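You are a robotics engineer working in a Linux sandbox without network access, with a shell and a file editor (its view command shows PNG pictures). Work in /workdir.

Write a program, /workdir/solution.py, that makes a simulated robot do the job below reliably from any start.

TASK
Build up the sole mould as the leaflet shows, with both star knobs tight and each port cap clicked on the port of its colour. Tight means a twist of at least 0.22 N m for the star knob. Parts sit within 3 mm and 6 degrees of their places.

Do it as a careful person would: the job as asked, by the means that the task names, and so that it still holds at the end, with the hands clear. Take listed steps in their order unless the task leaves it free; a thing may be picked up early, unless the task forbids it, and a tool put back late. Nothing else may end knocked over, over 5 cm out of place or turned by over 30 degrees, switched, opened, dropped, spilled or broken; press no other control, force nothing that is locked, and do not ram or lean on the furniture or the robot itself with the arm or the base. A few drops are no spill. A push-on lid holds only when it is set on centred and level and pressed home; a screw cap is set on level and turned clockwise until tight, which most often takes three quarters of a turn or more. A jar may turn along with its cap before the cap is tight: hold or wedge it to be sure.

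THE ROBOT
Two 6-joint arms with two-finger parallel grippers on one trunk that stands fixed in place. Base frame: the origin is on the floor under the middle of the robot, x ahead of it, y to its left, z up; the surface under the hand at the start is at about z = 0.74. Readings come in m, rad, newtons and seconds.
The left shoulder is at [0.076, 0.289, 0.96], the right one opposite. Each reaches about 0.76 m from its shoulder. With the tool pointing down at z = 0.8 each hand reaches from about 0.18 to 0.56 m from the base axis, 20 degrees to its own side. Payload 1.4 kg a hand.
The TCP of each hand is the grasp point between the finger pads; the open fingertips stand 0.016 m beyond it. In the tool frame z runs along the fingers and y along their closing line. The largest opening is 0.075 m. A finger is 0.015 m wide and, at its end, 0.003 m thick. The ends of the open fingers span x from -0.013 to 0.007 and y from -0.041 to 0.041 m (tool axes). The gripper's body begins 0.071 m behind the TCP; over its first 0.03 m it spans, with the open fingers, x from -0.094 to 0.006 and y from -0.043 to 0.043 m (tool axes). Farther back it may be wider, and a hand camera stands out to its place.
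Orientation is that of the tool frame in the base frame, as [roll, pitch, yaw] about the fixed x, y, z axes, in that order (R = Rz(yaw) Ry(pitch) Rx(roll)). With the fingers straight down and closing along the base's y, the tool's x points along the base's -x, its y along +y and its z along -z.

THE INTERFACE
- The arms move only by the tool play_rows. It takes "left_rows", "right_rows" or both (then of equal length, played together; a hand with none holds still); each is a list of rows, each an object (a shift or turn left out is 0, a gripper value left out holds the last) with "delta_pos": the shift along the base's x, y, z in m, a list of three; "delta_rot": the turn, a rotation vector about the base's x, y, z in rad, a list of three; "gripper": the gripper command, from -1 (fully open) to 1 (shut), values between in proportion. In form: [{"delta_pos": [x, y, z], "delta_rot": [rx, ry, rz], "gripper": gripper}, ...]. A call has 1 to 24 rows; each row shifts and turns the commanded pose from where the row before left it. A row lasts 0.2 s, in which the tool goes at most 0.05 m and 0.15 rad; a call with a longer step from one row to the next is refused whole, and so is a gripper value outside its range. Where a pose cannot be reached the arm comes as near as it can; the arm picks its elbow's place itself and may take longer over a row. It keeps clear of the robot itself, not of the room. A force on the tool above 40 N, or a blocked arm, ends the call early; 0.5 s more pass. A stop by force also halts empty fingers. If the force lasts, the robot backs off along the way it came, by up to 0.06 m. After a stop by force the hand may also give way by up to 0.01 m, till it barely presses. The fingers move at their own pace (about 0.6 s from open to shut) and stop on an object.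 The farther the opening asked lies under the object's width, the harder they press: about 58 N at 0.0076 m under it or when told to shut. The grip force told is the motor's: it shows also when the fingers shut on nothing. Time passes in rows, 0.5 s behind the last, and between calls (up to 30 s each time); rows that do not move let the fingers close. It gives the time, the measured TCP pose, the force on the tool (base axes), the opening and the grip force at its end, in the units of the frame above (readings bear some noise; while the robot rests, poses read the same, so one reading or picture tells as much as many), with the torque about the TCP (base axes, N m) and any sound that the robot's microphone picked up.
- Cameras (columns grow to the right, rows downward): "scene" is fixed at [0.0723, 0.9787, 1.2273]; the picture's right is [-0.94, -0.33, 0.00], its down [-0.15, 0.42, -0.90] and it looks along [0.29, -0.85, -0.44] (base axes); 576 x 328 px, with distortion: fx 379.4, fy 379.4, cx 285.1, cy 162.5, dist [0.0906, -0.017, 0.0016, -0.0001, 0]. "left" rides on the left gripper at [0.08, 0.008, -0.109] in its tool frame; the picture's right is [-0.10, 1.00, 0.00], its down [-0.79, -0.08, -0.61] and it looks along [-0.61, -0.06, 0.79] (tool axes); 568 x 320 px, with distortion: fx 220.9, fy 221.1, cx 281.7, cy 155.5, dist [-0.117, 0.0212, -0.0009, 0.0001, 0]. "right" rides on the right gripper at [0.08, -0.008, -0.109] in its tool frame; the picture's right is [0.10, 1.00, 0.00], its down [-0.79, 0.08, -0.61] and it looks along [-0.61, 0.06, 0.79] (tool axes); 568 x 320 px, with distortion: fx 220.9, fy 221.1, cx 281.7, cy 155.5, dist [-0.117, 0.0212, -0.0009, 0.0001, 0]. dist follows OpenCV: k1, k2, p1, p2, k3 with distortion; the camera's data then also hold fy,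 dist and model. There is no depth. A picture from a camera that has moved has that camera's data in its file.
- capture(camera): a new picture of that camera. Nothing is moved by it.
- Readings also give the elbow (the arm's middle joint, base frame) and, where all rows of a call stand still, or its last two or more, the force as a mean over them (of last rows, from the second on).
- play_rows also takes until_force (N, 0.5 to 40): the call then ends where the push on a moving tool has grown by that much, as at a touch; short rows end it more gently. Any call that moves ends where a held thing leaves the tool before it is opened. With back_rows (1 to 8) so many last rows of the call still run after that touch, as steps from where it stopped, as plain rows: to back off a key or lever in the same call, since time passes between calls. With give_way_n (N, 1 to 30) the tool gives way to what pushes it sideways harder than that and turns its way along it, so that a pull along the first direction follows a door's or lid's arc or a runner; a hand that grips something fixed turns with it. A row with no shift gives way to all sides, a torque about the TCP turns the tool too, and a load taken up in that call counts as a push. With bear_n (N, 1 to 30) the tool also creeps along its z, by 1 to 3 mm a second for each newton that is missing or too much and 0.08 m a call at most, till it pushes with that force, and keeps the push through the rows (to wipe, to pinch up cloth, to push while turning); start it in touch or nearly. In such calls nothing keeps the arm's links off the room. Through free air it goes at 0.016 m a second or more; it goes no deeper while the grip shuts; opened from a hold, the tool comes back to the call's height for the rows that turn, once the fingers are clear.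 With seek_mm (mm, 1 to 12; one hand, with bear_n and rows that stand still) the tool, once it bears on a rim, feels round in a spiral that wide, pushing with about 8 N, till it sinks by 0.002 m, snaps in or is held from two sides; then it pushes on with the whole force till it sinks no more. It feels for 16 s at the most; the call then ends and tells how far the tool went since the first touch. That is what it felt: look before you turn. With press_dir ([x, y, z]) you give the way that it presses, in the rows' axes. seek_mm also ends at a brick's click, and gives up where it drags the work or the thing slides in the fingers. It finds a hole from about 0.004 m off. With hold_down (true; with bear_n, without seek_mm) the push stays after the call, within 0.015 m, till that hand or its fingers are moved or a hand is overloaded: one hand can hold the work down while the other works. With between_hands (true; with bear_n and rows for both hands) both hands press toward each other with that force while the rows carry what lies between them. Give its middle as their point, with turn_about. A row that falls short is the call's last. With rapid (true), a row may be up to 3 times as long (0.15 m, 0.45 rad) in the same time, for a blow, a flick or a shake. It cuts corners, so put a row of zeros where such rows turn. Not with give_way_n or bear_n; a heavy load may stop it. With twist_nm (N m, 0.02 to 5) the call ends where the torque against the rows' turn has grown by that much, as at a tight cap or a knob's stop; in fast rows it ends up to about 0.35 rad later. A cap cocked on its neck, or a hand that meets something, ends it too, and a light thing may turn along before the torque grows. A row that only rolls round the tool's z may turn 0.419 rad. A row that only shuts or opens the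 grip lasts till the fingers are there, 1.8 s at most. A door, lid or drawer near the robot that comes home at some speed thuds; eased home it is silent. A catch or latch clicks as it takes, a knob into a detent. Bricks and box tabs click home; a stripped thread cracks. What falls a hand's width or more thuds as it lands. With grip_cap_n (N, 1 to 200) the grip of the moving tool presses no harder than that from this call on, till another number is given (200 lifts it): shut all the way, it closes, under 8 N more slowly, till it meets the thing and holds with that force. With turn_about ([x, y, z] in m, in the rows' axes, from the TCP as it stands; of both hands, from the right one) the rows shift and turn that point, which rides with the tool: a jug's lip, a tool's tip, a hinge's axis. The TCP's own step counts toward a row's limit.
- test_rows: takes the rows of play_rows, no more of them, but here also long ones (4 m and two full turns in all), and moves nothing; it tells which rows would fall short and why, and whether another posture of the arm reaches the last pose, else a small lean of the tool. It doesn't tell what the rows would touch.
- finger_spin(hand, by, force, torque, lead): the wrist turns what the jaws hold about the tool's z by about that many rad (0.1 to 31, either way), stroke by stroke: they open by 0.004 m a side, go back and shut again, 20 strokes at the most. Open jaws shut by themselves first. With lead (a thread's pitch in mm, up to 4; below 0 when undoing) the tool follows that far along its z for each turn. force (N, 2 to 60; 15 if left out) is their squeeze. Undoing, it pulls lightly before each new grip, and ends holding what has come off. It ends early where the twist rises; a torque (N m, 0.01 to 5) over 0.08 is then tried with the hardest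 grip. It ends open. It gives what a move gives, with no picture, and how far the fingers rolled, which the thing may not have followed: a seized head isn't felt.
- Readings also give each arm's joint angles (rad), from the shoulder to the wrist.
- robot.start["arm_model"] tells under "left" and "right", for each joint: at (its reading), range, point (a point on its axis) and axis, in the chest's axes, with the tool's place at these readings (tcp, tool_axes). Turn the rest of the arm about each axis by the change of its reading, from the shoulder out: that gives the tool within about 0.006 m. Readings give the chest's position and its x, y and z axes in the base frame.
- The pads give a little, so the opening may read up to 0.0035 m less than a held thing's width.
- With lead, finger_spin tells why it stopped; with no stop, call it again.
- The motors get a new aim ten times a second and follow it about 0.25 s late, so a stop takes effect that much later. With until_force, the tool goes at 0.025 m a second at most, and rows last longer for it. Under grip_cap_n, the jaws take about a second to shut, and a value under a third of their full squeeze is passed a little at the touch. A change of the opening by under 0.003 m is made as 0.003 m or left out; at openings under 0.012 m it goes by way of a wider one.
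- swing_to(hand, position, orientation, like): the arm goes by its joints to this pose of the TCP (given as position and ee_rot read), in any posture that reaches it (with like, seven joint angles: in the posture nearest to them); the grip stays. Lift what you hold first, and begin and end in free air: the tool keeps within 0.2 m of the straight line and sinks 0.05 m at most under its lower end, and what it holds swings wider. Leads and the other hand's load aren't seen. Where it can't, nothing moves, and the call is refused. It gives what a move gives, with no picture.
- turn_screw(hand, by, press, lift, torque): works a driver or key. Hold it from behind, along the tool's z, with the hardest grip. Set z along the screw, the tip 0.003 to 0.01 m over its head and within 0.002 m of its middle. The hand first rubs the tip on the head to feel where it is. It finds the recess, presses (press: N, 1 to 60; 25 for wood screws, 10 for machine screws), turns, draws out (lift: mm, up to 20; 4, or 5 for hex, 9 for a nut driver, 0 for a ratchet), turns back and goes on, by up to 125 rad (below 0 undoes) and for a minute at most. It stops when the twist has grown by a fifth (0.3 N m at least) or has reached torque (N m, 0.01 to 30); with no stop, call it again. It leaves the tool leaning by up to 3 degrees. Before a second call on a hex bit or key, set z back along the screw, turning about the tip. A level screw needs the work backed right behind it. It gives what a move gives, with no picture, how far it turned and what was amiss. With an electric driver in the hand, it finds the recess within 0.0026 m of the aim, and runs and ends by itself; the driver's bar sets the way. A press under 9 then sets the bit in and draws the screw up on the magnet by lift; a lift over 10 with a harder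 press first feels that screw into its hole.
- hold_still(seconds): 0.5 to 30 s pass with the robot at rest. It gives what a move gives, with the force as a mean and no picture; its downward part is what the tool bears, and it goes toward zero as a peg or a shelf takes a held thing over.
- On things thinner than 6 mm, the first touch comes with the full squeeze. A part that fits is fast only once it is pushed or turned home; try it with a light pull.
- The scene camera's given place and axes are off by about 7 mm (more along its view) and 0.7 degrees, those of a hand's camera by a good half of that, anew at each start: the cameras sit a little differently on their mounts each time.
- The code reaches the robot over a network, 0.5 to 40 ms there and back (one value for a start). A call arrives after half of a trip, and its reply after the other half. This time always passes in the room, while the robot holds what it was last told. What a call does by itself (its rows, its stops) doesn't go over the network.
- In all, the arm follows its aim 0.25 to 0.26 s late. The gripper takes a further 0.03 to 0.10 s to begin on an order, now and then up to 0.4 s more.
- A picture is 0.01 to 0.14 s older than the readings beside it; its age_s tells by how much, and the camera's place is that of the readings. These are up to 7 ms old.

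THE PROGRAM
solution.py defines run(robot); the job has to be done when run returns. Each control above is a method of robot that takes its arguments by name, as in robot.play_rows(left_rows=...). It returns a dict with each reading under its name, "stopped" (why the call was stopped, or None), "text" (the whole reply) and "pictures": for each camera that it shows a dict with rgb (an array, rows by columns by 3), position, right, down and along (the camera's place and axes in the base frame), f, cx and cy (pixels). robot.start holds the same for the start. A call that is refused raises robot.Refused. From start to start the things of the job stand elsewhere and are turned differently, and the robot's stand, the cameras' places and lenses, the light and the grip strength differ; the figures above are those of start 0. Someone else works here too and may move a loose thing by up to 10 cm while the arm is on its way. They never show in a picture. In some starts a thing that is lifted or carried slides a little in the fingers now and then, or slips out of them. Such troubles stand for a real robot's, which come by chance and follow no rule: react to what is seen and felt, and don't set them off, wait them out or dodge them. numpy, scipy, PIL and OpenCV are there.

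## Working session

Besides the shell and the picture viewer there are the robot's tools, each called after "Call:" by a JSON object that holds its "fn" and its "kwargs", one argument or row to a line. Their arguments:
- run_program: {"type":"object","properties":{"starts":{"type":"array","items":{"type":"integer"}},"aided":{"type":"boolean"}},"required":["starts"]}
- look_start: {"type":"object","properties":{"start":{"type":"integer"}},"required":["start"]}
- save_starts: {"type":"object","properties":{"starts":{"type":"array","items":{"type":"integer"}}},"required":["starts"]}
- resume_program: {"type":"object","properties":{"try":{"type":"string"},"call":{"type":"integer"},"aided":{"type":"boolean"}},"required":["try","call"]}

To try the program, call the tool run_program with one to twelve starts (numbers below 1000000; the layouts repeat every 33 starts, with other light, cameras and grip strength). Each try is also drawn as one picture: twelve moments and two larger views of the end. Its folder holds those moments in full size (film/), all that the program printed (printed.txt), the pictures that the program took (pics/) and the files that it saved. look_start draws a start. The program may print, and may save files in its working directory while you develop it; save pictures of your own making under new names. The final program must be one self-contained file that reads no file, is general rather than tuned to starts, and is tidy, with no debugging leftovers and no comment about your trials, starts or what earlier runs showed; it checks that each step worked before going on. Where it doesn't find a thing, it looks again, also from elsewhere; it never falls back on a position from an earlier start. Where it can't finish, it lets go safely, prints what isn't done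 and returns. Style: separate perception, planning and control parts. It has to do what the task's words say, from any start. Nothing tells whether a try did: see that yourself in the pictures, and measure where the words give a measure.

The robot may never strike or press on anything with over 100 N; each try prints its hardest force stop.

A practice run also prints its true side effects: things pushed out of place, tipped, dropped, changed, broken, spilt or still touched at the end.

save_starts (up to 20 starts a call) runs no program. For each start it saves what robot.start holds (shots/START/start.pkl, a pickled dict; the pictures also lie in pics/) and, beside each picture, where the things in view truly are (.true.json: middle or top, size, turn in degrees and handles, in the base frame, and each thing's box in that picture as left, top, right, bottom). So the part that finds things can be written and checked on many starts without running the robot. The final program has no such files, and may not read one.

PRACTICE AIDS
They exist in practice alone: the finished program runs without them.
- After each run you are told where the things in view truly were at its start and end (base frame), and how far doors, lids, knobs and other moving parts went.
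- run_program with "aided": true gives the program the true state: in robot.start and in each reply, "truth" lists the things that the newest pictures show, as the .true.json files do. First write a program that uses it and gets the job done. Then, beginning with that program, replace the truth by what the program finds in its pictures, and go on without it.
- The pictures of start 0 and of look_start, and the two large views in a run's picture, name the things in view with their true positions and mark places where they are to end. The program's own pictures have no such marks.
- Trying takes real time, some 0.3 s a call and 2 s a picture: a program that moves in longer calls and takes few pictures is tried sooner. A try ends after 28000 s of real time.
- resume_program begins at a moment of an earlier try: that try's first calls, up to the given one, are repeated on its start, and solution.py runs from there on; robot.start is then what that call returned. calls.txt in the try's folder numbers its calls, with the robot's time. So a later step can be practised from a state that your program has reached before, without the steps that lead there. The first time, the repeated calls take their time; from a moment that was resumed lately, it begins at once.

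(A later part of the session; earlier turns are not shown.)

```bash
cd /workdir; cat $(ls -d runs/* | tail -1)/printed.txt | head -75
```

```text
swing 0.9 [0.5 0.4 0.6] [-0.  -0.2  0.3] [-5.   2.  -1.2] [-0.2 -0.3  0.7] 0.0751 [] None 0.5
hold 2.4 [0.7 0.5 0.6] [-0.  -0.2  0.3] [-1.2  0.3 -0.3] [ 0.4 -0.3  0.2] 0.0751 [] None 1.2
zero 3.1 [0.7 0.5 0.6] [-0.  -0.2  0.3] [-0.7  0.8  0.3] [ 0.3 -0.1 -0.2] 0.0751 [] None 1.6
clock: 3.1
left_position: [0.4007, 0.1605, 0.8806]
left_ee_rot: [3.142, 0.003, -3.136]
left_wrist_force: [-0.7, 0.8, 0.3]
left_mean force: [-0.87, 0.6, -0.1]
left_moment: [0.03, -0.01, -0.02]
left_grip_width: 0.0751
left_grip_force: 0.0
left_joint angles: [0.347, 0.574, 0.0, 1.478, 1.086, 1.573, 0.354]
left_elbow: [0.2141, 0.244, 1.182]
right_position: [0.3337, -0.2104, 0.964]
right_ee_rot: [3.136, -0.004, 3.14]
right_wrist_force: [-0.6, -0.4, -0.1]
right_mean force: [-0.02, -0.3, -0.03]
right_moment: [0.0, -0.04, 0.01]
right_grip_width: 0.0751
right_grip_force: 0.1
right_joint angles: [0.272, 0.223, 0.0, 1.641, 1.279, 1.566, 0.274]
right_elbow: [0.1359, -0.279, 1.2169]
left joints allow a turn about the tool's z of: [2.443, -1.745]
chest position: [0.0002, 0.0001, 0.9601]
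chest axes: [[1.0, 0.0, 0.0], [0.0, 1.0, 0.0], [0.0, 0.0, 1.0]]
zero 4.2 [0.7 0.5 0.6] [-0.  -0.2  0.3] [-0.1  0.5 -0.1] [ 0.1 -0.2  0.3] 0.0751 [] None 2.1
0+1 4.9 [-0.1  0.9  0.4] [ 0.1 -0.2  0.2] [-1.6  0.5 -1.3] [ 0.  -0.1 -0.3] 0.0751 [] None 2.5
0+1 5.6 [0.4 0.4 1.6] [ 0.1 -0.2  0.2] [-1.7  1.6  0. ] [ 0.  -0.4  0.1] 0.0751 [] None 2.9
0+1 6.3 [0.2 0.  0.2] [ 0.1 -0.1  0.2] [-2.3  1.2 -0.3] [-0.1  0.   0. ] 0.0751 [] None 3.4
0+1 7.1 [-0.6  0.1  0.3] [ 0.1 -0.1  0.2] [-1.2  2.2 -0.8] [0.2 0.  0. ] 0.0751 [] None 3.8
0+1 7.8 [-1.   0.1  0.3] [0.1 0.  0.2] [-1.8  1.2  0.3] [0.2 0.1 0. ] 0.0751 [] None 4.2
0+1 8.5 [ 0.1 -0.2  1. ] [ 0.1 -0.2  0.2] [-1.6  0.9 -0.3] [ 0.2  0.  -0.1] 0.0751 [] None 4.6
0-1 9.2 [0.6 0.  0.5] [ 0.1 -0.1  0.2] [ 0.8 -0.2 -0.1] [0.3 0.1 0.2] 0.0751 [] None 4.9
0-1 9.9 [ 0.5  0.5 -0.6] [0.2 0.  0.2] [ 0.6 -0.5 -0.1] [ 0.4  0.3 -0.1] 0.0751 [] None 5.4
0-1 10.6 [ 0.7  1.4 -1.3] [0.2 0.2 0.3] [ 5.6 -2.9 -0.6] [0.4 0.1 0.4] 0.0751 [] None 5.7
0-1 11.3 [-0.4  0.5 -1.3] [0.2 0.3 0.1] [ 2.4 -0.5 -0.1] [ 0.3 -0.3 -0.5] 0.0751 [] None 6.1
0-1 12.0 [-0.4  0.4 -1.8] [ 0.2  0.3 -0. ] [ 6.3 -2.3  0.2] [ 0.3 -0.3 -0.2] 0.0751 [] None 6.6
0-1 12.8 [ 0.4  0.7 -2. ] [0.3 0.3 0.1] [ 1.  -1.1  0.2] [ 0.1  0.2 -0.1] 0.0751 [] None 7.0
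0-1 13.5 [-0.1  0.7 -2.2] [ 0.2  0.3 -0. ] [ 2.7 -0.4  0.4] [-0.1  0.3 -0.2] 0.0751 [] None 7.3
0-1 14.2 [-0.1  1.3 -1.6] [ 0.2  0.3 -0. ] [ 2.1  0.1 -1. ] [-0.2  0.1 -0.2] 0.0751 [] None 7.7
0-1 14.9 [-0.3  1.4 -2.4] [ 0.2  0.3 -0. ] [ 2.5 -0.5 -0.7] [0.1 0.2 0.4] 0.0751 [] None 8.1
0-1 15.6 [ 0.   1.7 -1.9] [ 0.2  0.3 -0. ] [ 1.3 -0.5  0.3] [-0.1 -0.1 -0.3] 0.0751 [] None 8.4
0+1 16.3 [-0.9  2.  -1.9] [0.2 0.3 0.1] [-0.1 -0.2 -0.6] [0.2 0.  0.1] 0.0751 [] None 8.8
0+1 17.0 [-0.9  1.2 -0.4] [0.2 0.1 0. ] [-1.   0.8 -0.6] [ 0.  -0.1  0.1] 0.0751 [] None 9.2
0+1 17.7 [-1.2  1.3 -0.3] [0.1 0.  0.1] [-1.8  0.5  0.5] [-0.2 -0.3 -0.1] 0.0751 [] None 9.7
0+1 18.4 [-0.1  0.9  1. ] [ 0.1 -0.2  0.1] [-1.5  1.4 -0.3] [0.  0.2 0.4] 0.0751 [] None 10.1
1+1 19.1 [0.5 0.8 1.1] [ 0.  -0.2  0.2] [ 2.9 -1.2  0.6] [0.4 0.2 0. ] 0.0751 [] None 10.4
1+1 19.9 [ 0.1 -0.3  1.8] [ 0.1 -0.1 -0. ] [ 1.6 -0.4 -0.1] [0.1 0.1 0.1] 0.0751 [] None 10.8
1+1 20.6 [ 0.4 -0.9  1.7] [ 0.1 -0.2  0.1] [ 0.2 -0.2 -0.5] [ 0.  -0.3 -0.1] 0.0751 [] None 11.2
1+1 21.3 [ 0.  -0.5  0.7] [ 0.1 -0.1  0.1] [ 1.6 -1.8  0.9] [0.2 0.6 0.6] 0.0751 [] None 11.7
1+1 22.0 [ 0.6 -0.3  0.8] [ 0.1 -0.1  0.1] [ 0.6 -0.7  0.7] [0.  0.  0.1] 0.0751 [] None 12.1
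1+1 22.7 [-0.1  0.2 -0.2] [0.2 0.1 0.1] [ 1.3 -1.1 -0.1] [ 0.2 -0.1  0.4] 0.0751 [] None 12.5
1-1 23.4 [-0.6  0.  -0.6] [ 0.2  0.1 -0. ] [ 2.1 -1.   0.2] [ 0.4  0.1 -0.2] 0.0751 [] None 13.0
1-1 24.1 [-0.7  0.8 -0.6] [ 0.2  0.1 -0. ] [0.  0.6 0.2] [-0.2 -0.1 -0.3] 0.0751 [] None 13.5
1-1 24.9 [-0.8  1.3 -0.5] [ 0.2  0.1 -0. ] [-0.1 -0.9  0.3] [ 0.1 -0.3 -0.1] 0.0751 [] None 13.9
1-1 25.6 [-0.9  1.7 -0.2] [ 0.2  0.1 -0. ] [-1.1  0.1 -0.8] [ 0.  -0.1 -0.6] 0.0751 [] None 14.3
1-1 26.3 [-0.1  0.8  0.3] [ 0.1 -0.1  0. ] [-1.8  0.3 -0.1] [ 0.3 -0.1  0.1] 0.0751 [] None 14.6
1-1 27.0 [-0.7  0.7  0.2] [ 0.1 -0.1  0. ] [-5.1  2.  -1.4] [ 0.1 -0.6 -0.5] 0.0751 [] None 15.0
1-1 27.7 [0.  0.8 0.2] [ 0.1 -0.1  0. ] [-1.6  1.2 -0.3] [0.  0.1 0.1] 0.0751 [] None 15.4
1-1 28.4 [-0.3  0.4  0.4] [ 0.1 -0.1  0. ] [-1.   0.3 -0.9] [ 0.1  0.1 -0.4] 0.0751 [] None 15.7
1-1 29.1 [-0.3  1.5  0.4] [ 0.1 -0.1  0. ] [-0.1  0.  -0.1] [ 0.4 -0.1  0.2] 0.0751 [] None 16.2
1-1 29.8 [0.2 1.2 1.1] [ 0.1 -0.1  0. ] [-2.8  1.1  0.2] [ 0.3 -0.1 -0.6] 0.0751 [] None 16.5
1+1 30.5 [0.5 0.7 1.1] [ 0.1 -0.2  0. ] [-0.1  0.7 -0.8] [ 0.  -0.2 -0.4] 0.0751 [] None 16.9
1+1 31.2 [ 0.3 -0.1  1.2] [ 0.1 -0.2  0.1] [-1.4  0.4 -0.1] [0.1 0.  0. ] 0.0751 [] None 17.2
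1+1 32.0 [ 0.5 -0.6  1.2] [ 0.1 -0.2  0.1] [-0.7  0.3  0.8] [0.1 0.2 0.2] 0.0751 [] None 17.5
1+1 32.7 [ 0.3 -0.4  0.9] [ 0.1 -0.1  0.1] [ 0.8 -0.2  0. ] [0.3 0.  0. ] 0.0751 [] None 17.9
2+1 33.4 [-0.8 -0.3 -1. ] [ 0.2  0.1 -0. ] [-2.8  1.8  0.1] [-0.2  0.1  0.1] 0.0751 [] None 18.2
2+1 34.1 [-0.7  0.  -0.7] [0.2 0.2 0.1] [-0.7 -0.2 -0.3] [0.  0.  0.5] 0.0751 [] None 18.5
2+1 34.8 [-0.8  0.  -1.3] [0.2 0.2 0.1] [-0.5 -0.2 -1.3] [ 0.2 -0.3  0.2] 0.0751 [] None 19.0
2+1 35.5 [-0.4 -0.3 -1.4] [ 0.2  0.2 -0. ] [-3.5  2.  -0.4] [ 0.2 -0.1  0.2] 0.0751 [] None 19.3
2+1 36.2 [-0.2  0.1 -1.9] [0.2 0.2 0.1] [-1.2  0.1  0.4] [ 0.2 -0.3  0.1] 0.0751 [] None 19.7
2+1 36.9 [-0.5  0.1 -2.9] [0.2 0.3 0.1] [-1.4 -0.6  0.2] [0.1 0.1 0.2] 0.0751 [] None 20.0
2-1 37.7 [-1.  -0.9 -2.1] [0.2 0.3 0. ] [-5.6  1.8 -1. ] [ 0.1 -0.5 -0.3] 0.0751 [] None 20.4
2-1 38.4 [-0.4  0.  -1.1] [0.2 0.2 0.1] [ 0.1 -0.2 -0.1] [0.1 0.  0.6] 0.0751 [] None 20.7
2-1 39.1 [-0.3 -1.  -0.6] [0.1 0.1 0. ] [ 5.5 -2.2 -0.3] [-0.1  0.2 -0.5] 0.0751 [] None 21.1
```

```bash
cd /workdir; cat > solution.py <<'E'
import numpy as np, os, pickle, time
from scipy.spatial.transform import Rotation as Rot
DOWN=np.diag([-1.,1,-1])
def R(pitch=0,yaw=0):
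    return (Rot.from_euler('z',yaw,degrees=True)*Rot.from_euler('y',-pitch,degrees=True)*Rot.from_matrix(DOWN))
def run(robot):
    log=[]
    def view(hand,tgt,pitch,yaw,d=0.04,xo=0.02):
        r=R(pitch,yaw); p=np.array(tgt)-r.apply([xo,0,d])
        try: x=robot.swing_to(hand=hand,position=p.tolist(),orientation=r.as_euler('xyz').tolist())
        except robot.Refused as e: print('refused',tgt,pitch,yaw,e); return
        x=robot.hold_still(seconds=0.5)
        c=robot.capture(camera=hand)['pictures'][hand]
        log.append(dict(hand=hand,r={k:v for k,v in x.items() if k not in('text','pictures')},pic=c))
    robot.swing_to(hand='right',position=[.3,-.3,.95],orientation=R().as_euler('xyz').tolist())
    b=np.array([.417,.159,.76]); u=np.array([np.cos(.33),np.sin(.33),0])
    for yaw in (-70,-20,20,70):
        view('left',b,0,yaw,0.13,0.0)
        view('left',b,-20,yaw,0.13,-0.03)
    for s in (-.11,0,.11):
        for yaw,pitch in ((-60,0),(0,15),(60,0)):
            view('left',b+u*s,pitch,yaw,0.075,0.01)
    for t in ([.284,.432,.772],[.357,.485,.772],[.474,.429,.772]):
        for yaw,pitch in ((0,-15),(0,15),(60,0)):
            view('left',t,pitch,yaw,0.085,0.0)
    robot.swing_to(hand='left',position=[.3,.3,.95],orientation=R().as_euler('xyz').tolist())
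    for t in ([.256,-.055,.76],[.312,-.15,.76],[.314,-.248,.76],[.351,-.025,.76],[.385,-.098,.756],[.435,-.024,.77],[.256,-.167,.765],[.45,-.24,.765]):
        for yaw,pitch in ((20,-15),(20,20)):
            view('right',t,pitch,yaw,0.04,0.01)
    for t in ([.515,-.235,.78],[.515,-.11,.80]):
        for yaw,pitch in ((20,10),(0,30)):
            view('right',t,pitch,yaw,0.04,0.0)
    pickle.dump(dict(log=log,start=robot.start),open('log.pkl','wb'))
E
```

```text
(no output)
```

Call:
{"fn": "run_program", "kwargs": {
  "starts": [0]
}}

```text
start 0: the program ran to its end; ended at 93 s after 130 calls; force stops 0; side effects: none; picture: runs/007_start0/film.png
truly, at the start (base frame, m): mould base middle [0.417, 0.159, 0.775], turned 19.0 degrees; outer side ring middle [0.284, 0.432, 0.76], turned -91.0 degrees; inner side ring middle [0.357, 0.485, 0.76], turned 86.0 degrees; core plate middle [0.474, 0.429, 0.774], turned -91.0 degrees; heel insert middle [0.256, -0.055, 0.754], turned -180.0 degrees; waist insert middle [0.312, -0.15, 0.754], turned -90.0 degrees; toe insert middle [0.314, -0.248, 0.754], turned -139.0 degrees; vent plug middle [0.351, -0.025, 0.755], turned 126.0 degrees; guide pin middle [0.515, -0.05, 0.777], turned -90.0 degrees; guide pin middle [0.515, -0.092, 0.777], turned -90.0 degrees; guide pin middle [0.515, -0.134, 0.777], turned -90.0 degrees; guide pin middle [0.515, -0.176, 0.777], turned -90.0 degrees; sprue bush middle [0.515, -0.235, 0.765], turned -90.0 degrees; clamp collar middle [0.385, -0.098, 0.752], turned -90.0 degrees; clamp collar middle [0.567, -0.186, 0.744], turned -56.0 degrees; star knob middle [0.435, -0.024, 0.76], turned 116.0 degrees
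truly, at the end (base frame, m): mould base middle [0.417, 0.159, 0.775], turned 19.0 degrees; outer side ring middle [0.284, 0.432, 0.76], turned -91.0 degrees; inner side ring middle [0.357, 0.485, 0.76], turned 86.0 degrees; core plate middle [0.474, 0.429, 0.774], turned -91.0 degrees; heel insert middle [0.256, -0.055, 0.754], turned 180.0 degrees; waist insert middle [0.312, -0.15, 0.754], turned -90.0 degrees; toe insert middle [0.314, -0.248, 0.754], turned -139.0 degrees; vent plug middle [0.351, -0.025, 0.755], turned 126.0 degrees; guide pin middle [0.515, -0.05, 0.777], turned -90.0 degrees; guide pin middle [0.515, -0.092, 0.777], turned -90.0 degrees; guide pin middle [0.515, -0.134, 0.777], turned -90.0 degrees; guide pin middle [0.517, -0.174, 0.777], turned -90.0 degrees; sprue bush middle [0.515, -0.235, 0.765], turned -90.0 degrees; clamp collar middle [0.385, -0.098, 0.752], turned -90.0 degrees; clamp collar middle [0.567, -0.186, 0.744], turned -56.0 degrees; star knob middle [0.435, -0.024, 0.76], turned 116.0 degrees
refused [0.417 0.159 0.76 ] -20 -70 it found no way there; nothing moved
refused [0.417 0.159 0.76 ] -20 -20 it found no way there; nothing moved
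refused [0.417 0.159 0.76 ] -20 20 it found no way there; nothing moved
refused [0.474, 0.429, 0.772] -15 0 it found no way there; nothing moved
refused [0.435, -0.024, 0.77] -15 20 it found no way there; nothing moved
```

```bash
cd /workdir; python3 - <<'E'
import pickle,cv2,numpy as np
L=pickle.load(open('runs/007_start0/log.pkl','rb'))['log']
print(len(L))
def M(ids,out,cols=3,s=1,crop=None):
    ims=[]
    for i in ids:
        im=L[i]['pic']['rgb'][:,:,::-1].copy()
        if crop: im=im[crop[1]:crop[3],crop[0]:crop[2]]
        im=cv2.resize(im,None,fx=s,fy=s,interpolation=cv2.INTER_CUBIC)
        cv2.putText(im,str(i),(3,15),0,0.6,(0,255,255),1); ims.append(im)
    while len(ims)%cols: ims.append(ims[0]*0)
    cv2.imwrite(out,np.vstack([np.hstack(ims[k:k+cols]) for k in range(0,len(ims),cols)]))
M(range(0,14),'v/a.png',3,1,(0,0,568,260))
M(range(14,22),'v/b.png',3,1,(0,0,568,260))
M(range(22,41),'v/c.png',5,2,(195,20,375,170))
E
```

```text
41
```

View /workdir/v/a.png

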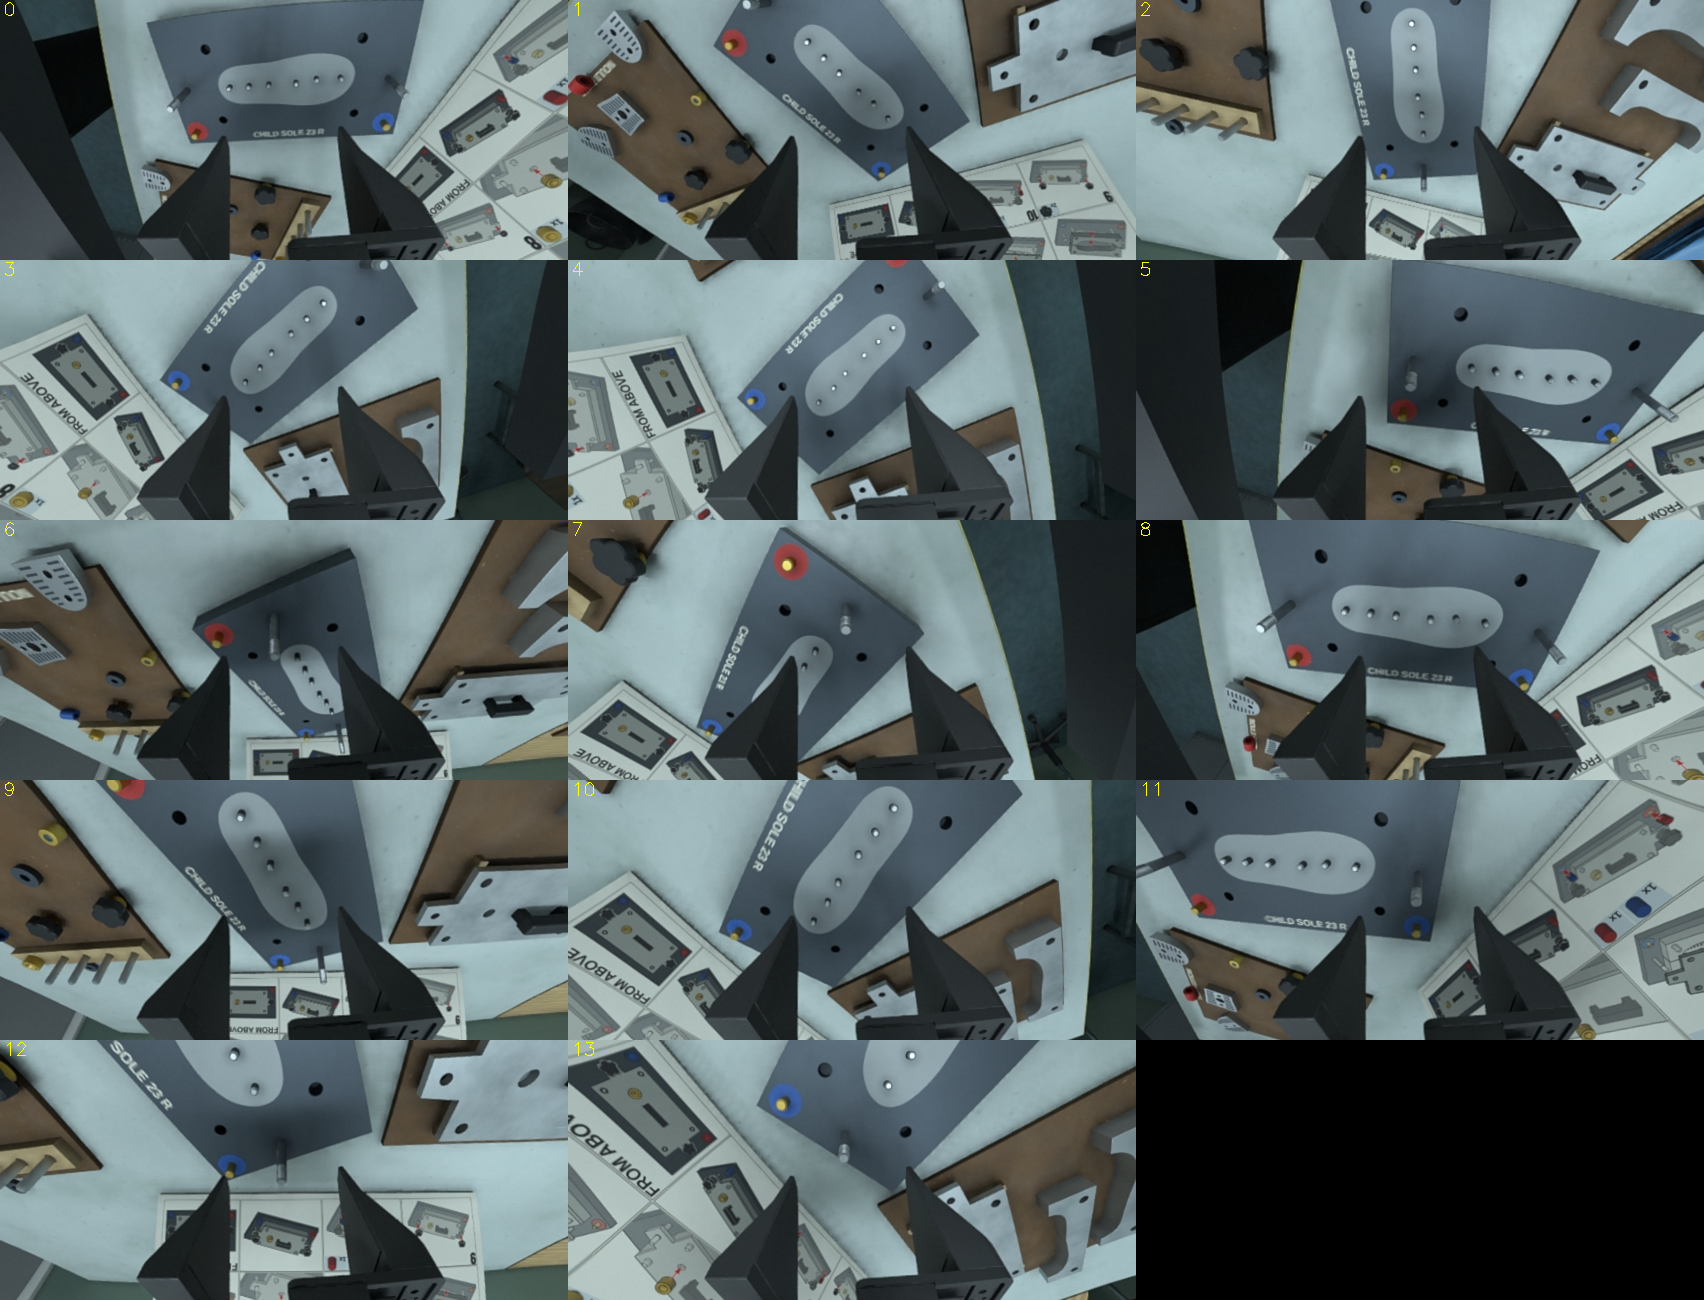

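View /workdir/v/b.png

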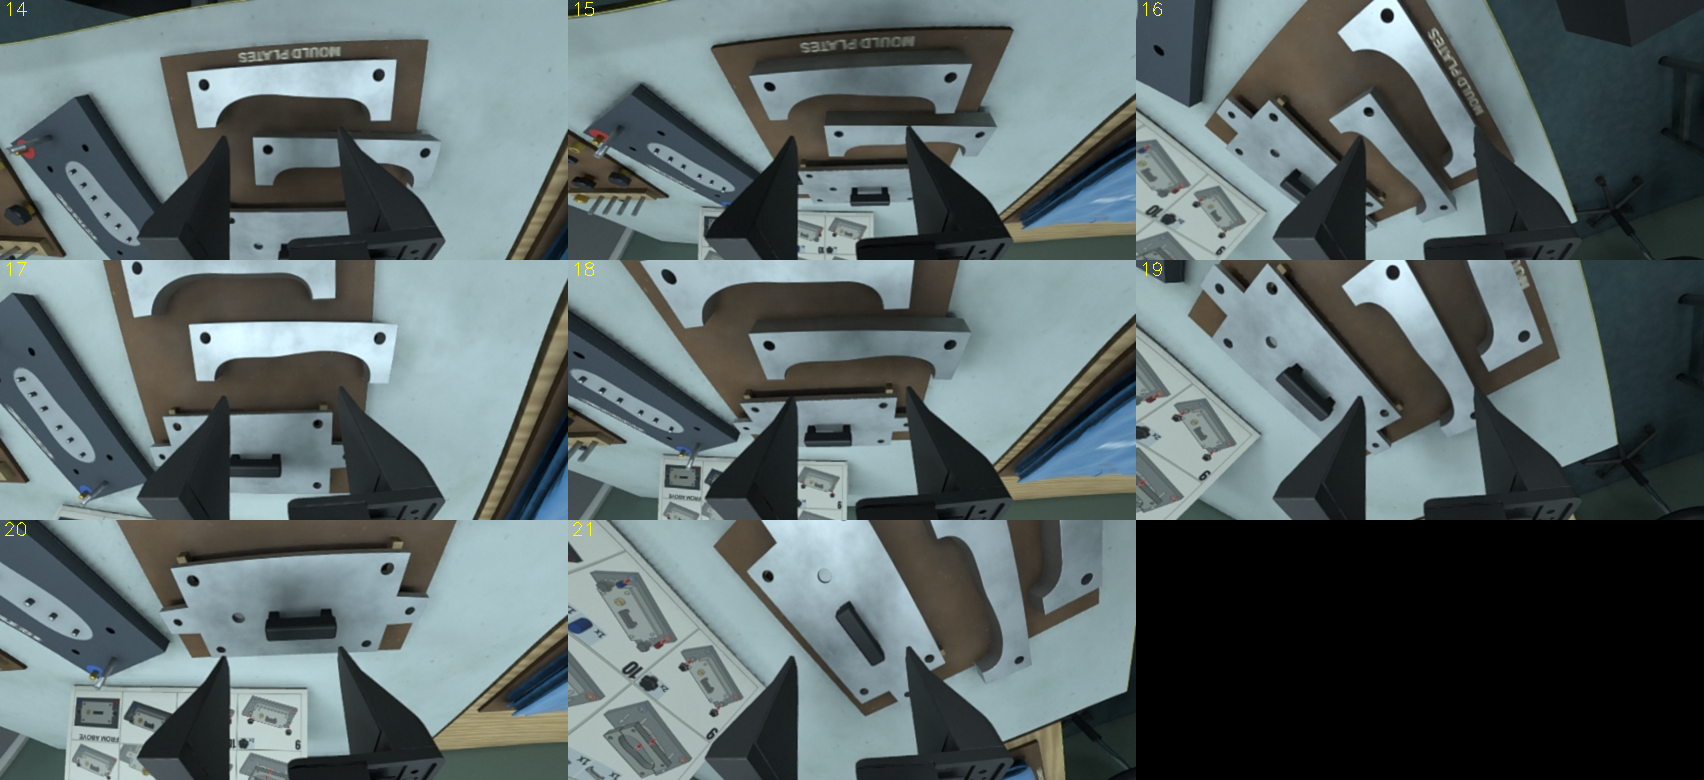

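View /workdir/v/c.png

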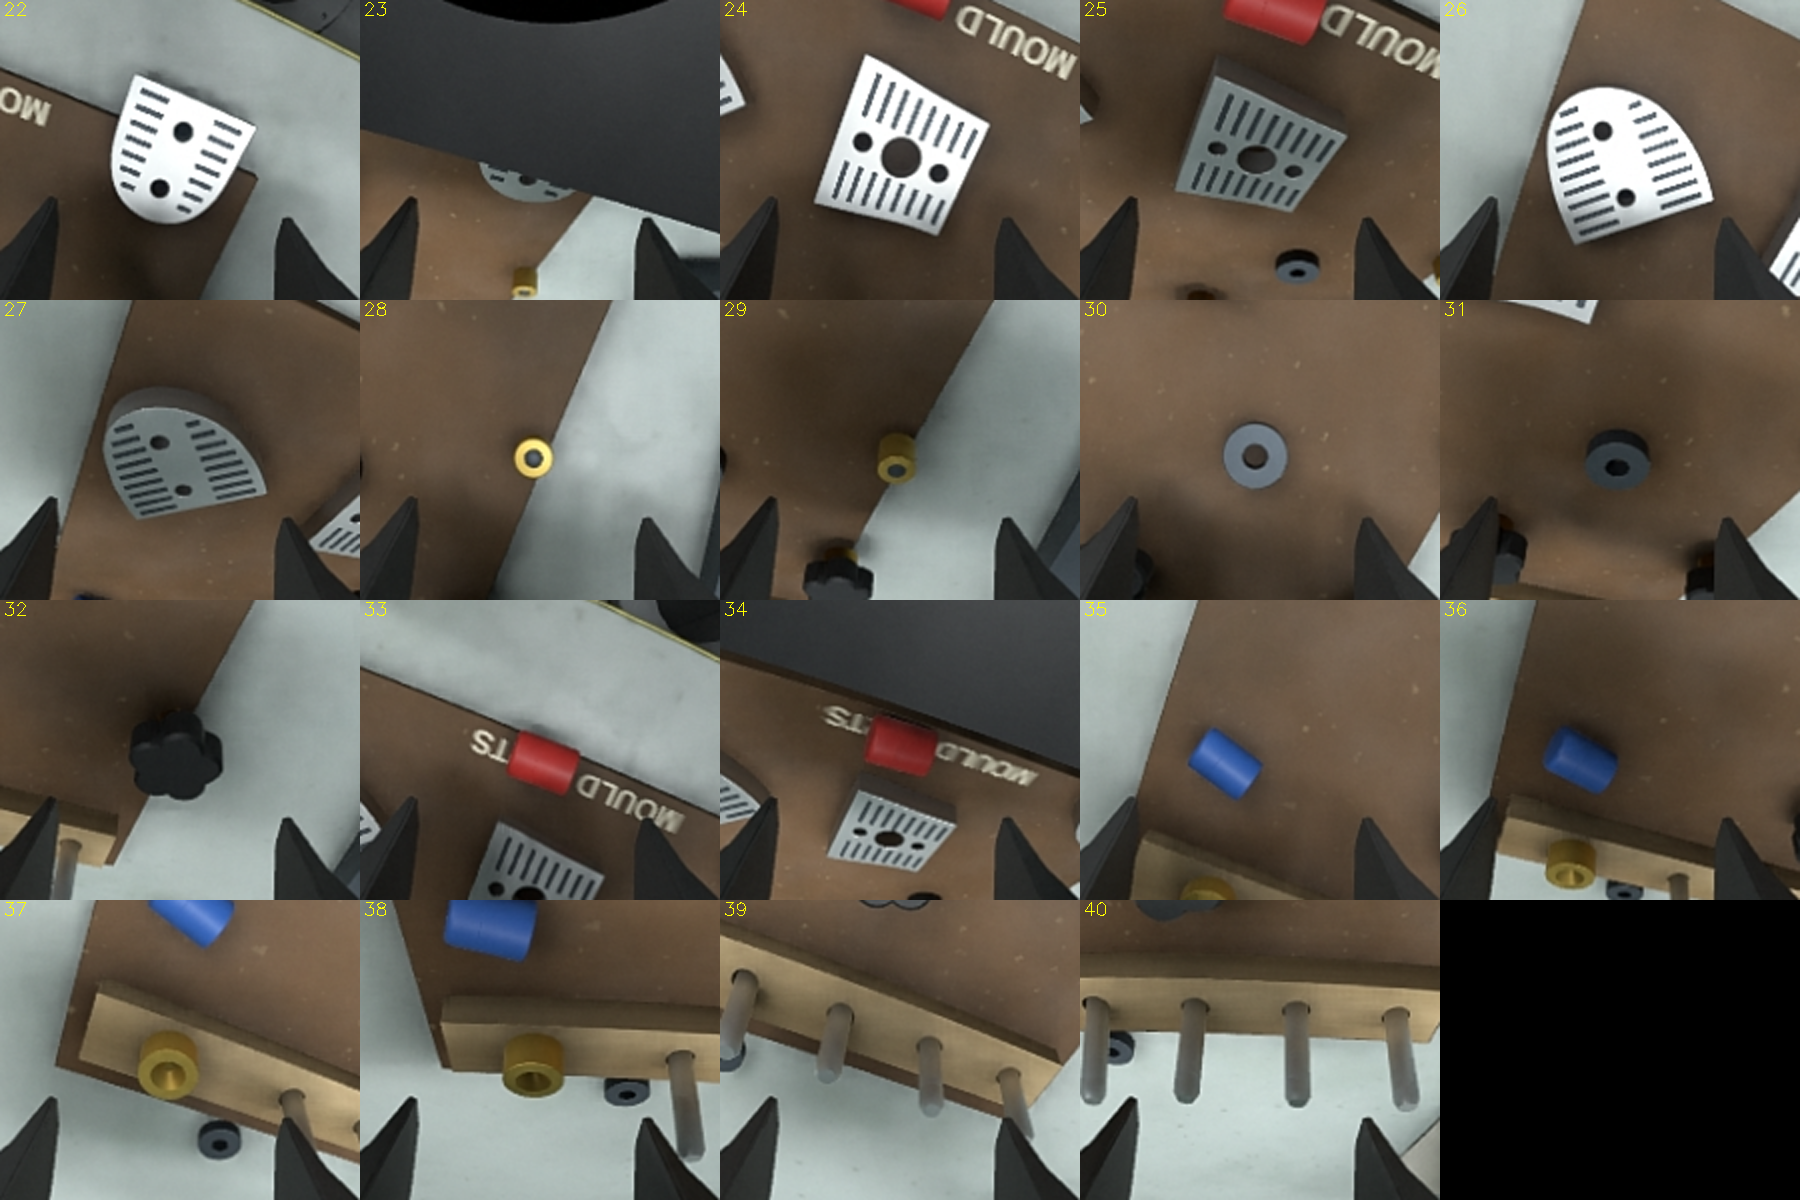

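```bash
cd /workdir; cat > ef.py <<'E'
import numpy as np, cv2, pickle
from scipy.spatial.transform import Rotation as Rot
def pose(R=None,p=(0,0,0)):
    T=np.eye(4); 
    if R is not None: T[:3,:3]=R
    T[:3,3]=p; return T
def rz(a): return Rot.from_euler('z',a).as_matrix()
def inv(T): return pose(T[:3,:3].T,-T[:3,:3].T@T[:3,3])
def app(T,X): return np.asarray(X,float)@T[:3,:3].T+T[:3,3]
def exp6(v): return pose(cv2.Rodrigues(np.array(v[3:],float))[0],v[:3])
def log6(T): return np.r_[T[:3,3],Rot.from_matrix(T[:3,:3]).as_rotvec()]
class View:
    def __init__(s,p):
        s.rgb=p['rgb']; s.f=np.array([p['f'],p['fy']]); s.c=np.array([p['cx'],p['cy']]); s.d=np.array(p['dist'],float)
        U,_,V=np.linalg.svd(np.array([p['right'],p['down'],p['along']],float).T)
        s.T=pose(U@V,p['position']); s.img=s.rgb.astype(np.float32)
    def px(s,Xc):
        n=Xc[...,:2]/np.maximum(Xc[...,2:],1e-3); x,y=n[...,0],n[...,1]; r2=x*x+y*y; k1,k2,p1,p2,k3=s.d
        g=1+r2*(k1+r2*(k2+r2*k3))
        return np.stack([x*g+2*p1*x*y+p2*(r2+2*x*x),y*g+p1*(r2+2*y*y)+2*p2*x*y],-1)*s.f+s.c
    def ray(s,uv):
        K=np.array([[s.f[0],0,s.c[0]],[0,s.f[1],s.c[1]],[0,0,1]])
        n=cv2.undistortPointsIter(np.array(uv,float).reshape(-1,1,2),K,s.d,None,None,(3,50,1e-9)).reshape(-1,2)
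        return np.c_[n,np.ones(len(n))]
    def samp(s,uv,img=None):
        uv=uv.astype(np.float32)
        return cv2.remap(s.img if img is None else img,uv[...,0],uv[...,1],cv2.INTER_CUBIC,borderMode=cv2.BORDER_REPLICATE)
    def rect(s,Tco,x0,x1,y0,y1,z,res):
        xs=np.arange(x0,x1,res)+res/2; ys=np.arange(y1,y0,-res)-res/2
        X=np.stack(list(np.meshgrid(xs,ys))+[np.full((len(ys),len(xs)),z)],-1)
        Xc=app(Tco,X); uv=s.px(Xc); h,w=s.img.shape[:2]
        ok=(uv[...,0]>0)&(uv[...,0]<w-1)&(uv[...,1]>0)&(uv[...,1]<h-1)&(Xc[...,2]>0.01)
        return s.samp(uv)*ok[...,None],ok,uv
def circle(c,r,n=16):
    a=np.arange(n)*2*np.pi/n
    return np.c_[c[0]+r*np.cos(a),c[1]+r*np.sin(a),np.full(n,c[2])],np.c_[-np.sin(a),np.cos(a),np.zeros(n)]
def poly(P,z,step,closed=True):
    P=np.array(P,float); Q=np.roll(P,-1,0) if closed else P[1:]; X=[];T=[]
    for a,b in zip(P,Q):
        L=np.linalg.norm(b-a); n=max(1,int(L/step)); t=(np.arange(n)+.5)/n
        X.append(a+t[:,None]*(b-a)); T.append(np.tile((b-a)/L,(n,1)))
    X=np.vstack(X);T=np.vstack(T); return np.c_[X,np.full(len(X),z)],np.c_[T,np.zeros(len(X))]
def cat(*ms): return np.vstack([m[0] for m in ms]),np.vstack([m[1] for m in ms])
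def measure(v,Tco,X,Tn,rng,mask=None):
    uv=v.px(app(Tco,X)); t=v.px(app(Tco,X+1e-4*Tn))-uv; t/=np.linalg.norm(t,axis=1)[:,None]+1e-12
    n=np.c_[t[:,1],-t[:,0]]; s=np.arange(-rng-1,rng+1.01,.5)
    P=uv[:,None]+s[None,:,None]*n[:,None]
    prof=sum(v.samp(P+k*t[:,None]) for k in(-1,0,1))/3
    g=np.linalg.norm(prof[:,2:]-prof[:,:-2],axis=2); s=s[1:-1]
    sc=g*np.exp(-.5*(s/(rng*.8))**2); sc[:,1:-1]*=(g[:,1:-1]>=g[:,2:])&(g[:,1:-1]>=g[:,:-2]); sc[:,0]=sc[:,-1]=0
    k=sc.argmax(1).clip(1,len(s)-2); i=np.arange(len(k)); a,b,c=g[i,k-1],g[i,k],g[i,k+1]
    d=s[k]+.25*np.clip((a-c)/np.minimum(a-2*b+c,-1e-6),-1,1)
    h,w=v.img.shape[:2]
    ok=(uv[:,0]>2)&(uv[:,0]<w-3)&(uv[:,1]>2)&(uv[:,1]<h-3)&(sc.max(1)>5)
    if mask is not None: ok&=~mask[uv[:,1].clip(0,h-1).astype(int),uv[:,0].clip(0,w-1).astype(int)]
    return uv+d[:,None]*n,n,ok,d
def fit(v,Tco,X,Tn,rngs=(8,5,3,2,1.5,1.5),mask=None,sig=None):
    T0=Tco.copy()
    for rng in rngs:
        q,n,ok,d=measure(v,Tco,X,Tn,rng,mask)
        for it in range(4):
            f=lambda T:((v.px(app(T,X))-q)*n).sum(1)
            r=f(Tco); J=np.stack([(f(Tco@exp6(e*1e-6))-r)/1e-6 for e in np.eye(6)],1)
            w=ok/(1+(r/(.25*rng))**2)**2
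            H=J.T@(w[:,None]*J); b=J.T@(w*r)
            if sig is not None:
                W=np.diag(1/np.array(sig)**2)*.1; H=H+W; b=b+W@log6(inv(T0)@Tco)
            Tco=Tco@exp6(-np.linalg.solve(H+1e-6*np.eye(6),b))
    return Tco,r,ok
def fingers(L):
    A=np.stack([l['pic']['rgb'].astype(np.float32).max(2) for l in L]); m=np.percentile(A,85,axis=0)<75
    m[200:]|=np.percentile(A,85,axis=0)[200:]<100
    return cv2.dilate(m.astype(np.uint8),np.ones((5,5)))>0
def draw(v,pairs,s=2,crop=None):
    im=cv2.resize(v.rgb[:,:,::-1],None,fx=s,fy=s,interpolation=cv2.INTER_CUBIC)
    for Xc,col in pairs:
        for u in v.px(Xc):
            if abs(u).max()<2000: cv2.circle(im,(int(((u[0]+.5)*s-.5)*16),int(((u[1]+.5)*s-.5)*16)),12,col,-1,cv2.LINE_AA,4)
    if crop: im=im[int(crop[1]*s):int(crop[3]*s),int(crop[0]*s):int(crop[2]*s)]
    return im
def grid(ims,cols):
    h=max(i.shape[0] for i in ims); w=max(i.shape[1] for i in ims); M=np.zeros((-(-len(ims)//cols)*h,cols*w,3),np.uint8)
    for k,i in enumerate(ims): M[k//cols*h:k//cols*h+i.shape[0],k%cols*w:k%cols*w+i.shape[1]]=np.clip(i,0,255)
    return M
E
cat > m1.py <<'E'
from ef import *
L=pickle.load(open('runs/007_start0/log.pkl','rb'))['log']
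mask=fingers(L[:22])
Tb=pose(rz(np.radians(19)),(.417,.159,.76))
M=poly([(-.135,-.075),(.135,-.075),(.135,.075),(-.135,.075)],0,.006)
ims=[];out={}
for i in range(14):
    v=View(L[i]['pic']); T0=inv(v.T)@Tb
    T,r,ok=fit(v,T0,*M,rngs=(20,14,10,8,5,3,2,1.5),mask=mask,sig=[.02]*3+[.05]*3)
    e=log6(Tb@inv(T)@inv(pose(v.T[:3,:3],(0,0,0))))
    print(i,ok.sum(),np.median(abs(r[ok])).round(2),((e[:3]-v.T[:3,3])*1000).round(1),np.degrees(e[3:]).round(1))
    out[i]=T
    ims.append(draw(v,[(app(T0,M[0]),(0,0,255)),(app(T,M[0]),(0,255,0))],1,(0,0,568,240)))
cv2.imwrite('v/a.png',grid(ims,3)); pickle.dump(out,open('b0.pkl','wb'))
E
python3 m1.py
```

```text
0 116 0.13 [ 1.   5.4 -2.4] [-0.9  1.6  0.3]
1 102 0.05 [-1.   5.1  0.9] [-1.   1.2  0.4]
2 77 0.05 [0.3 4.5 2.7] [-1.1  1.3  0.4]
3 88 0.06 [33.6 -7.9  3.8] [0.8 6.8 2.8]
4 109 0.05 [2.4 6.  5.2] [-1.7  0.8  0.5]
5 117 0.09 [ 1.3  8.9 -1.7] [-0.7  1.7  0.4]
6 104 0.1 [ 7.2 16.8  0.7] [-2.   2.1 -0.9]
7 114 0.06 [5.3 1.1 1.3] [0.4 2.  0.4]
8 96 0.07 [ 0.3  8.3 -2. ] [-1.2  1.4  0.4]
9 87 0.04 [-2.   5.9  0.9] [-1.   1.5 -0.3]
10 76 0.08 [16.  -2.2  9.6] [-0.6  4.5  2.1]
11 81 0.06 [-0.2  9.9 -2.1] [-1.7  1.2  0.6]
12 55 0.06 [6.9 5.4 6.9] [-1.6  4.3  0.4]
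13 59 0.05 [1.3 5.2 3.9] [-1.7  1.3  0.3]
```

View /workdir/v/a.png

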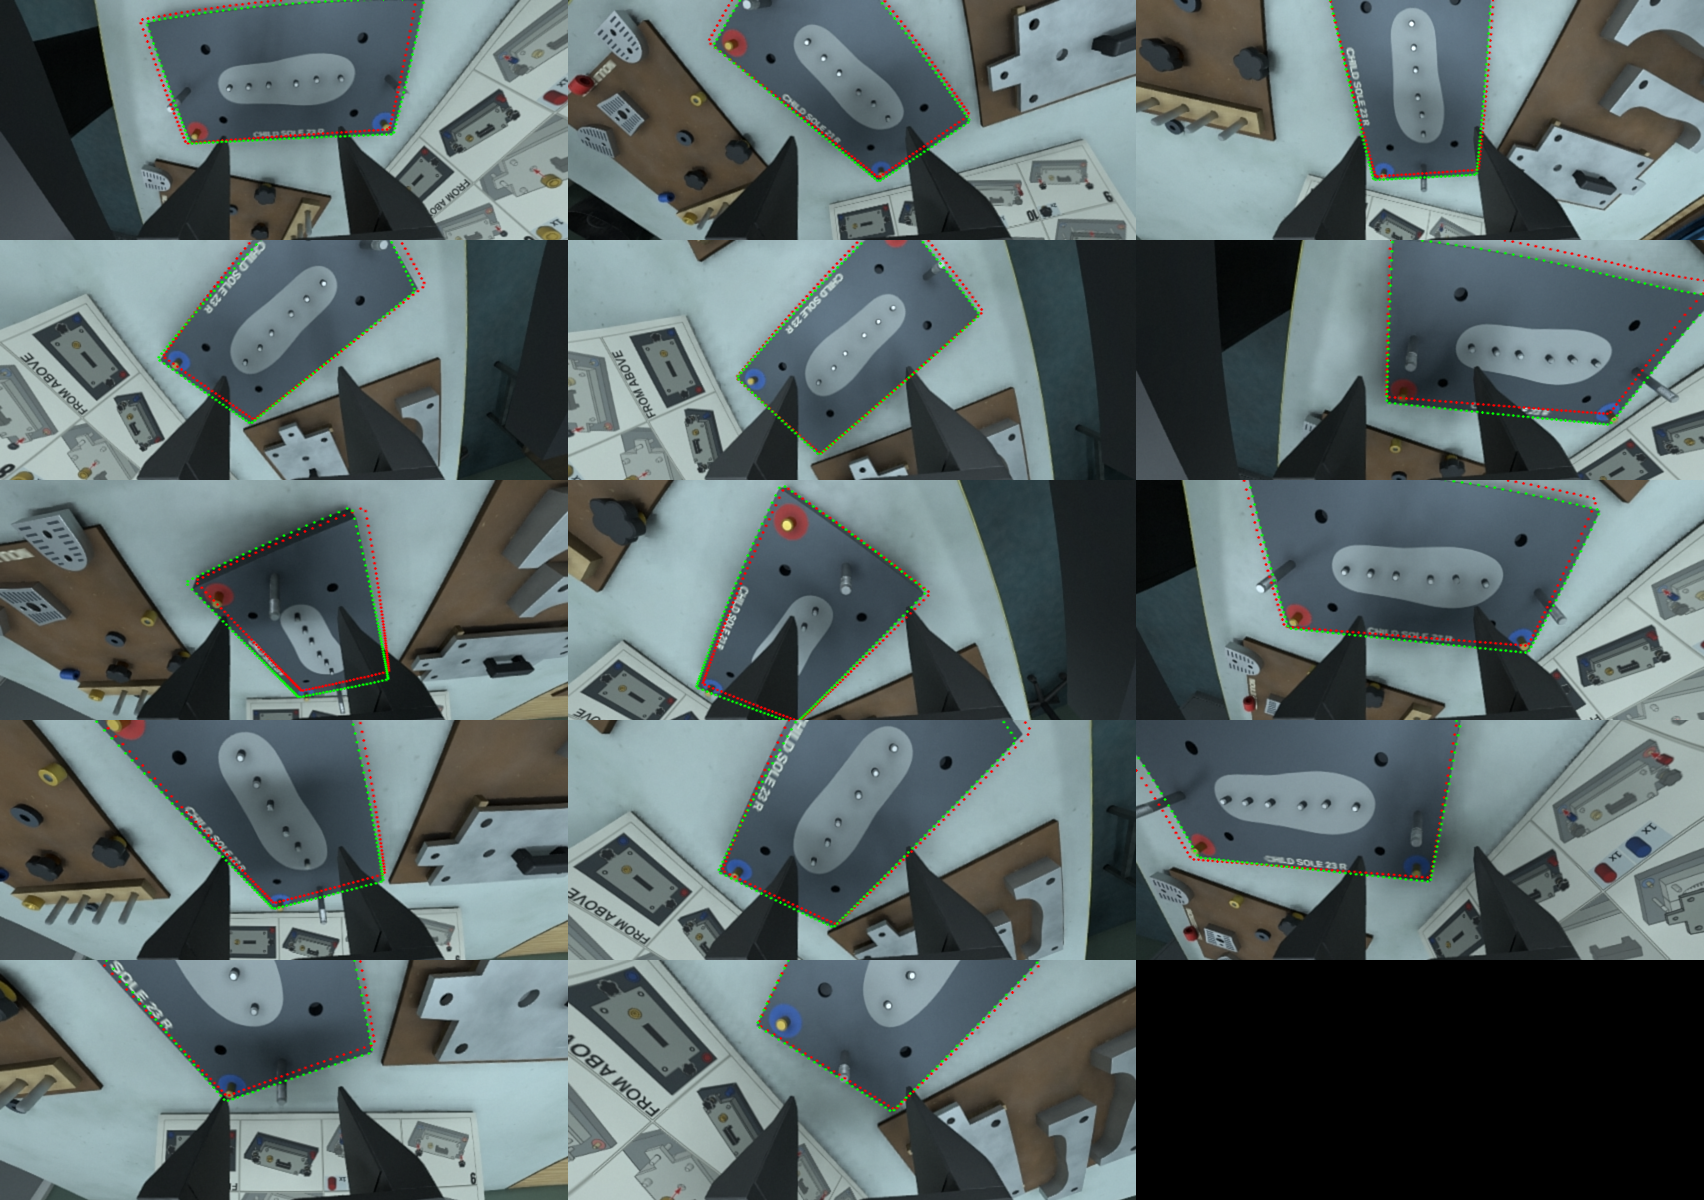

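```bash
cd /workdir; cat > m2.py <<'E'
from ef import *
L=pickle.load(open('runs/007_start0/log.pkl','rb'))['log']; P=pickle.load(open('b0.pkl','rb'))
mask=fingers(L[:22]); res=.0002
A=[]
for i in (0,1,4,5,8,9,11):
    v=View(L[i]['pic']); im,ok,uv=v.rect(P[i],-.14,.14,-.08,.08,0,res)
    ok&=v.samp(uv,mask.astype(np.float32))<.1
    im[~ok]=np.nan; A.append(im)
m=np.nan_to_num(np.nanmedian(A,0)).astype(np.uint8)[:,:,::-1].copy()
cv2.imwrite('base_rect.png',m)
g=cv2.GaussianBlur(m.astype(np.float32),(0,0),1.5)
def blobs(b,amin):
    n,lab,st,c=cv2.connectedComponentsWithStats(b.astype(np.uint8))
    for k in range(1,n):
        if st[k,4]>amin:
            x,y,w,h=st[k,:4]; print(np.round([(-.14+(x+w/2)*res)*1e3,(.08-(y+h/2)*res)*1e3,w*res*1e3,h*res*1e3],2))
blobs(g.max(2)<55,300); print(); blobs(g[...,2]-g[...,0]>10,1000); blobs(g[...,0]-g[...,2]>65,1000); print(); blobs(g[...,1]>118,3000)
for x in range(-140,141,10): cv2.line(m,(int((x/1e3+.14)/res),0),(int((x/1e3+.14)/res),15),(0,0,255)); cv2.putText(m,str(x),(int((x/1e3+.14)/res)-10,28),0,.35,(0,0,255))
cv2.imwrite('v/a.png',m)
E
python3 m2.py 2>/dev/null
```

```text
[-80.4  41.6   9.2  10. ]
[80.1 41.8  9.8 10. ]
[-113.8   -0.5    6.8    7. ]
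[113.5  -1.    6.6   7.2]
[-80.4 -42.4  10.   10. ]
[ 80.  -42.3  10.4  10.2]
[120.1 -57.3   7.8   5.8]

[-118.5  -56.6   28.6   28.8]
[118.2 -56.7  27.2  27. ]

[  0.   33.2 280.   93.6]
[ -0.3   0.2 151.   56.8]
[  0.  -45.1 280.   69.8]
[-29.3 -66.4  32.6   8.4]
[  4.4 -66.4  28.    8.4]
```

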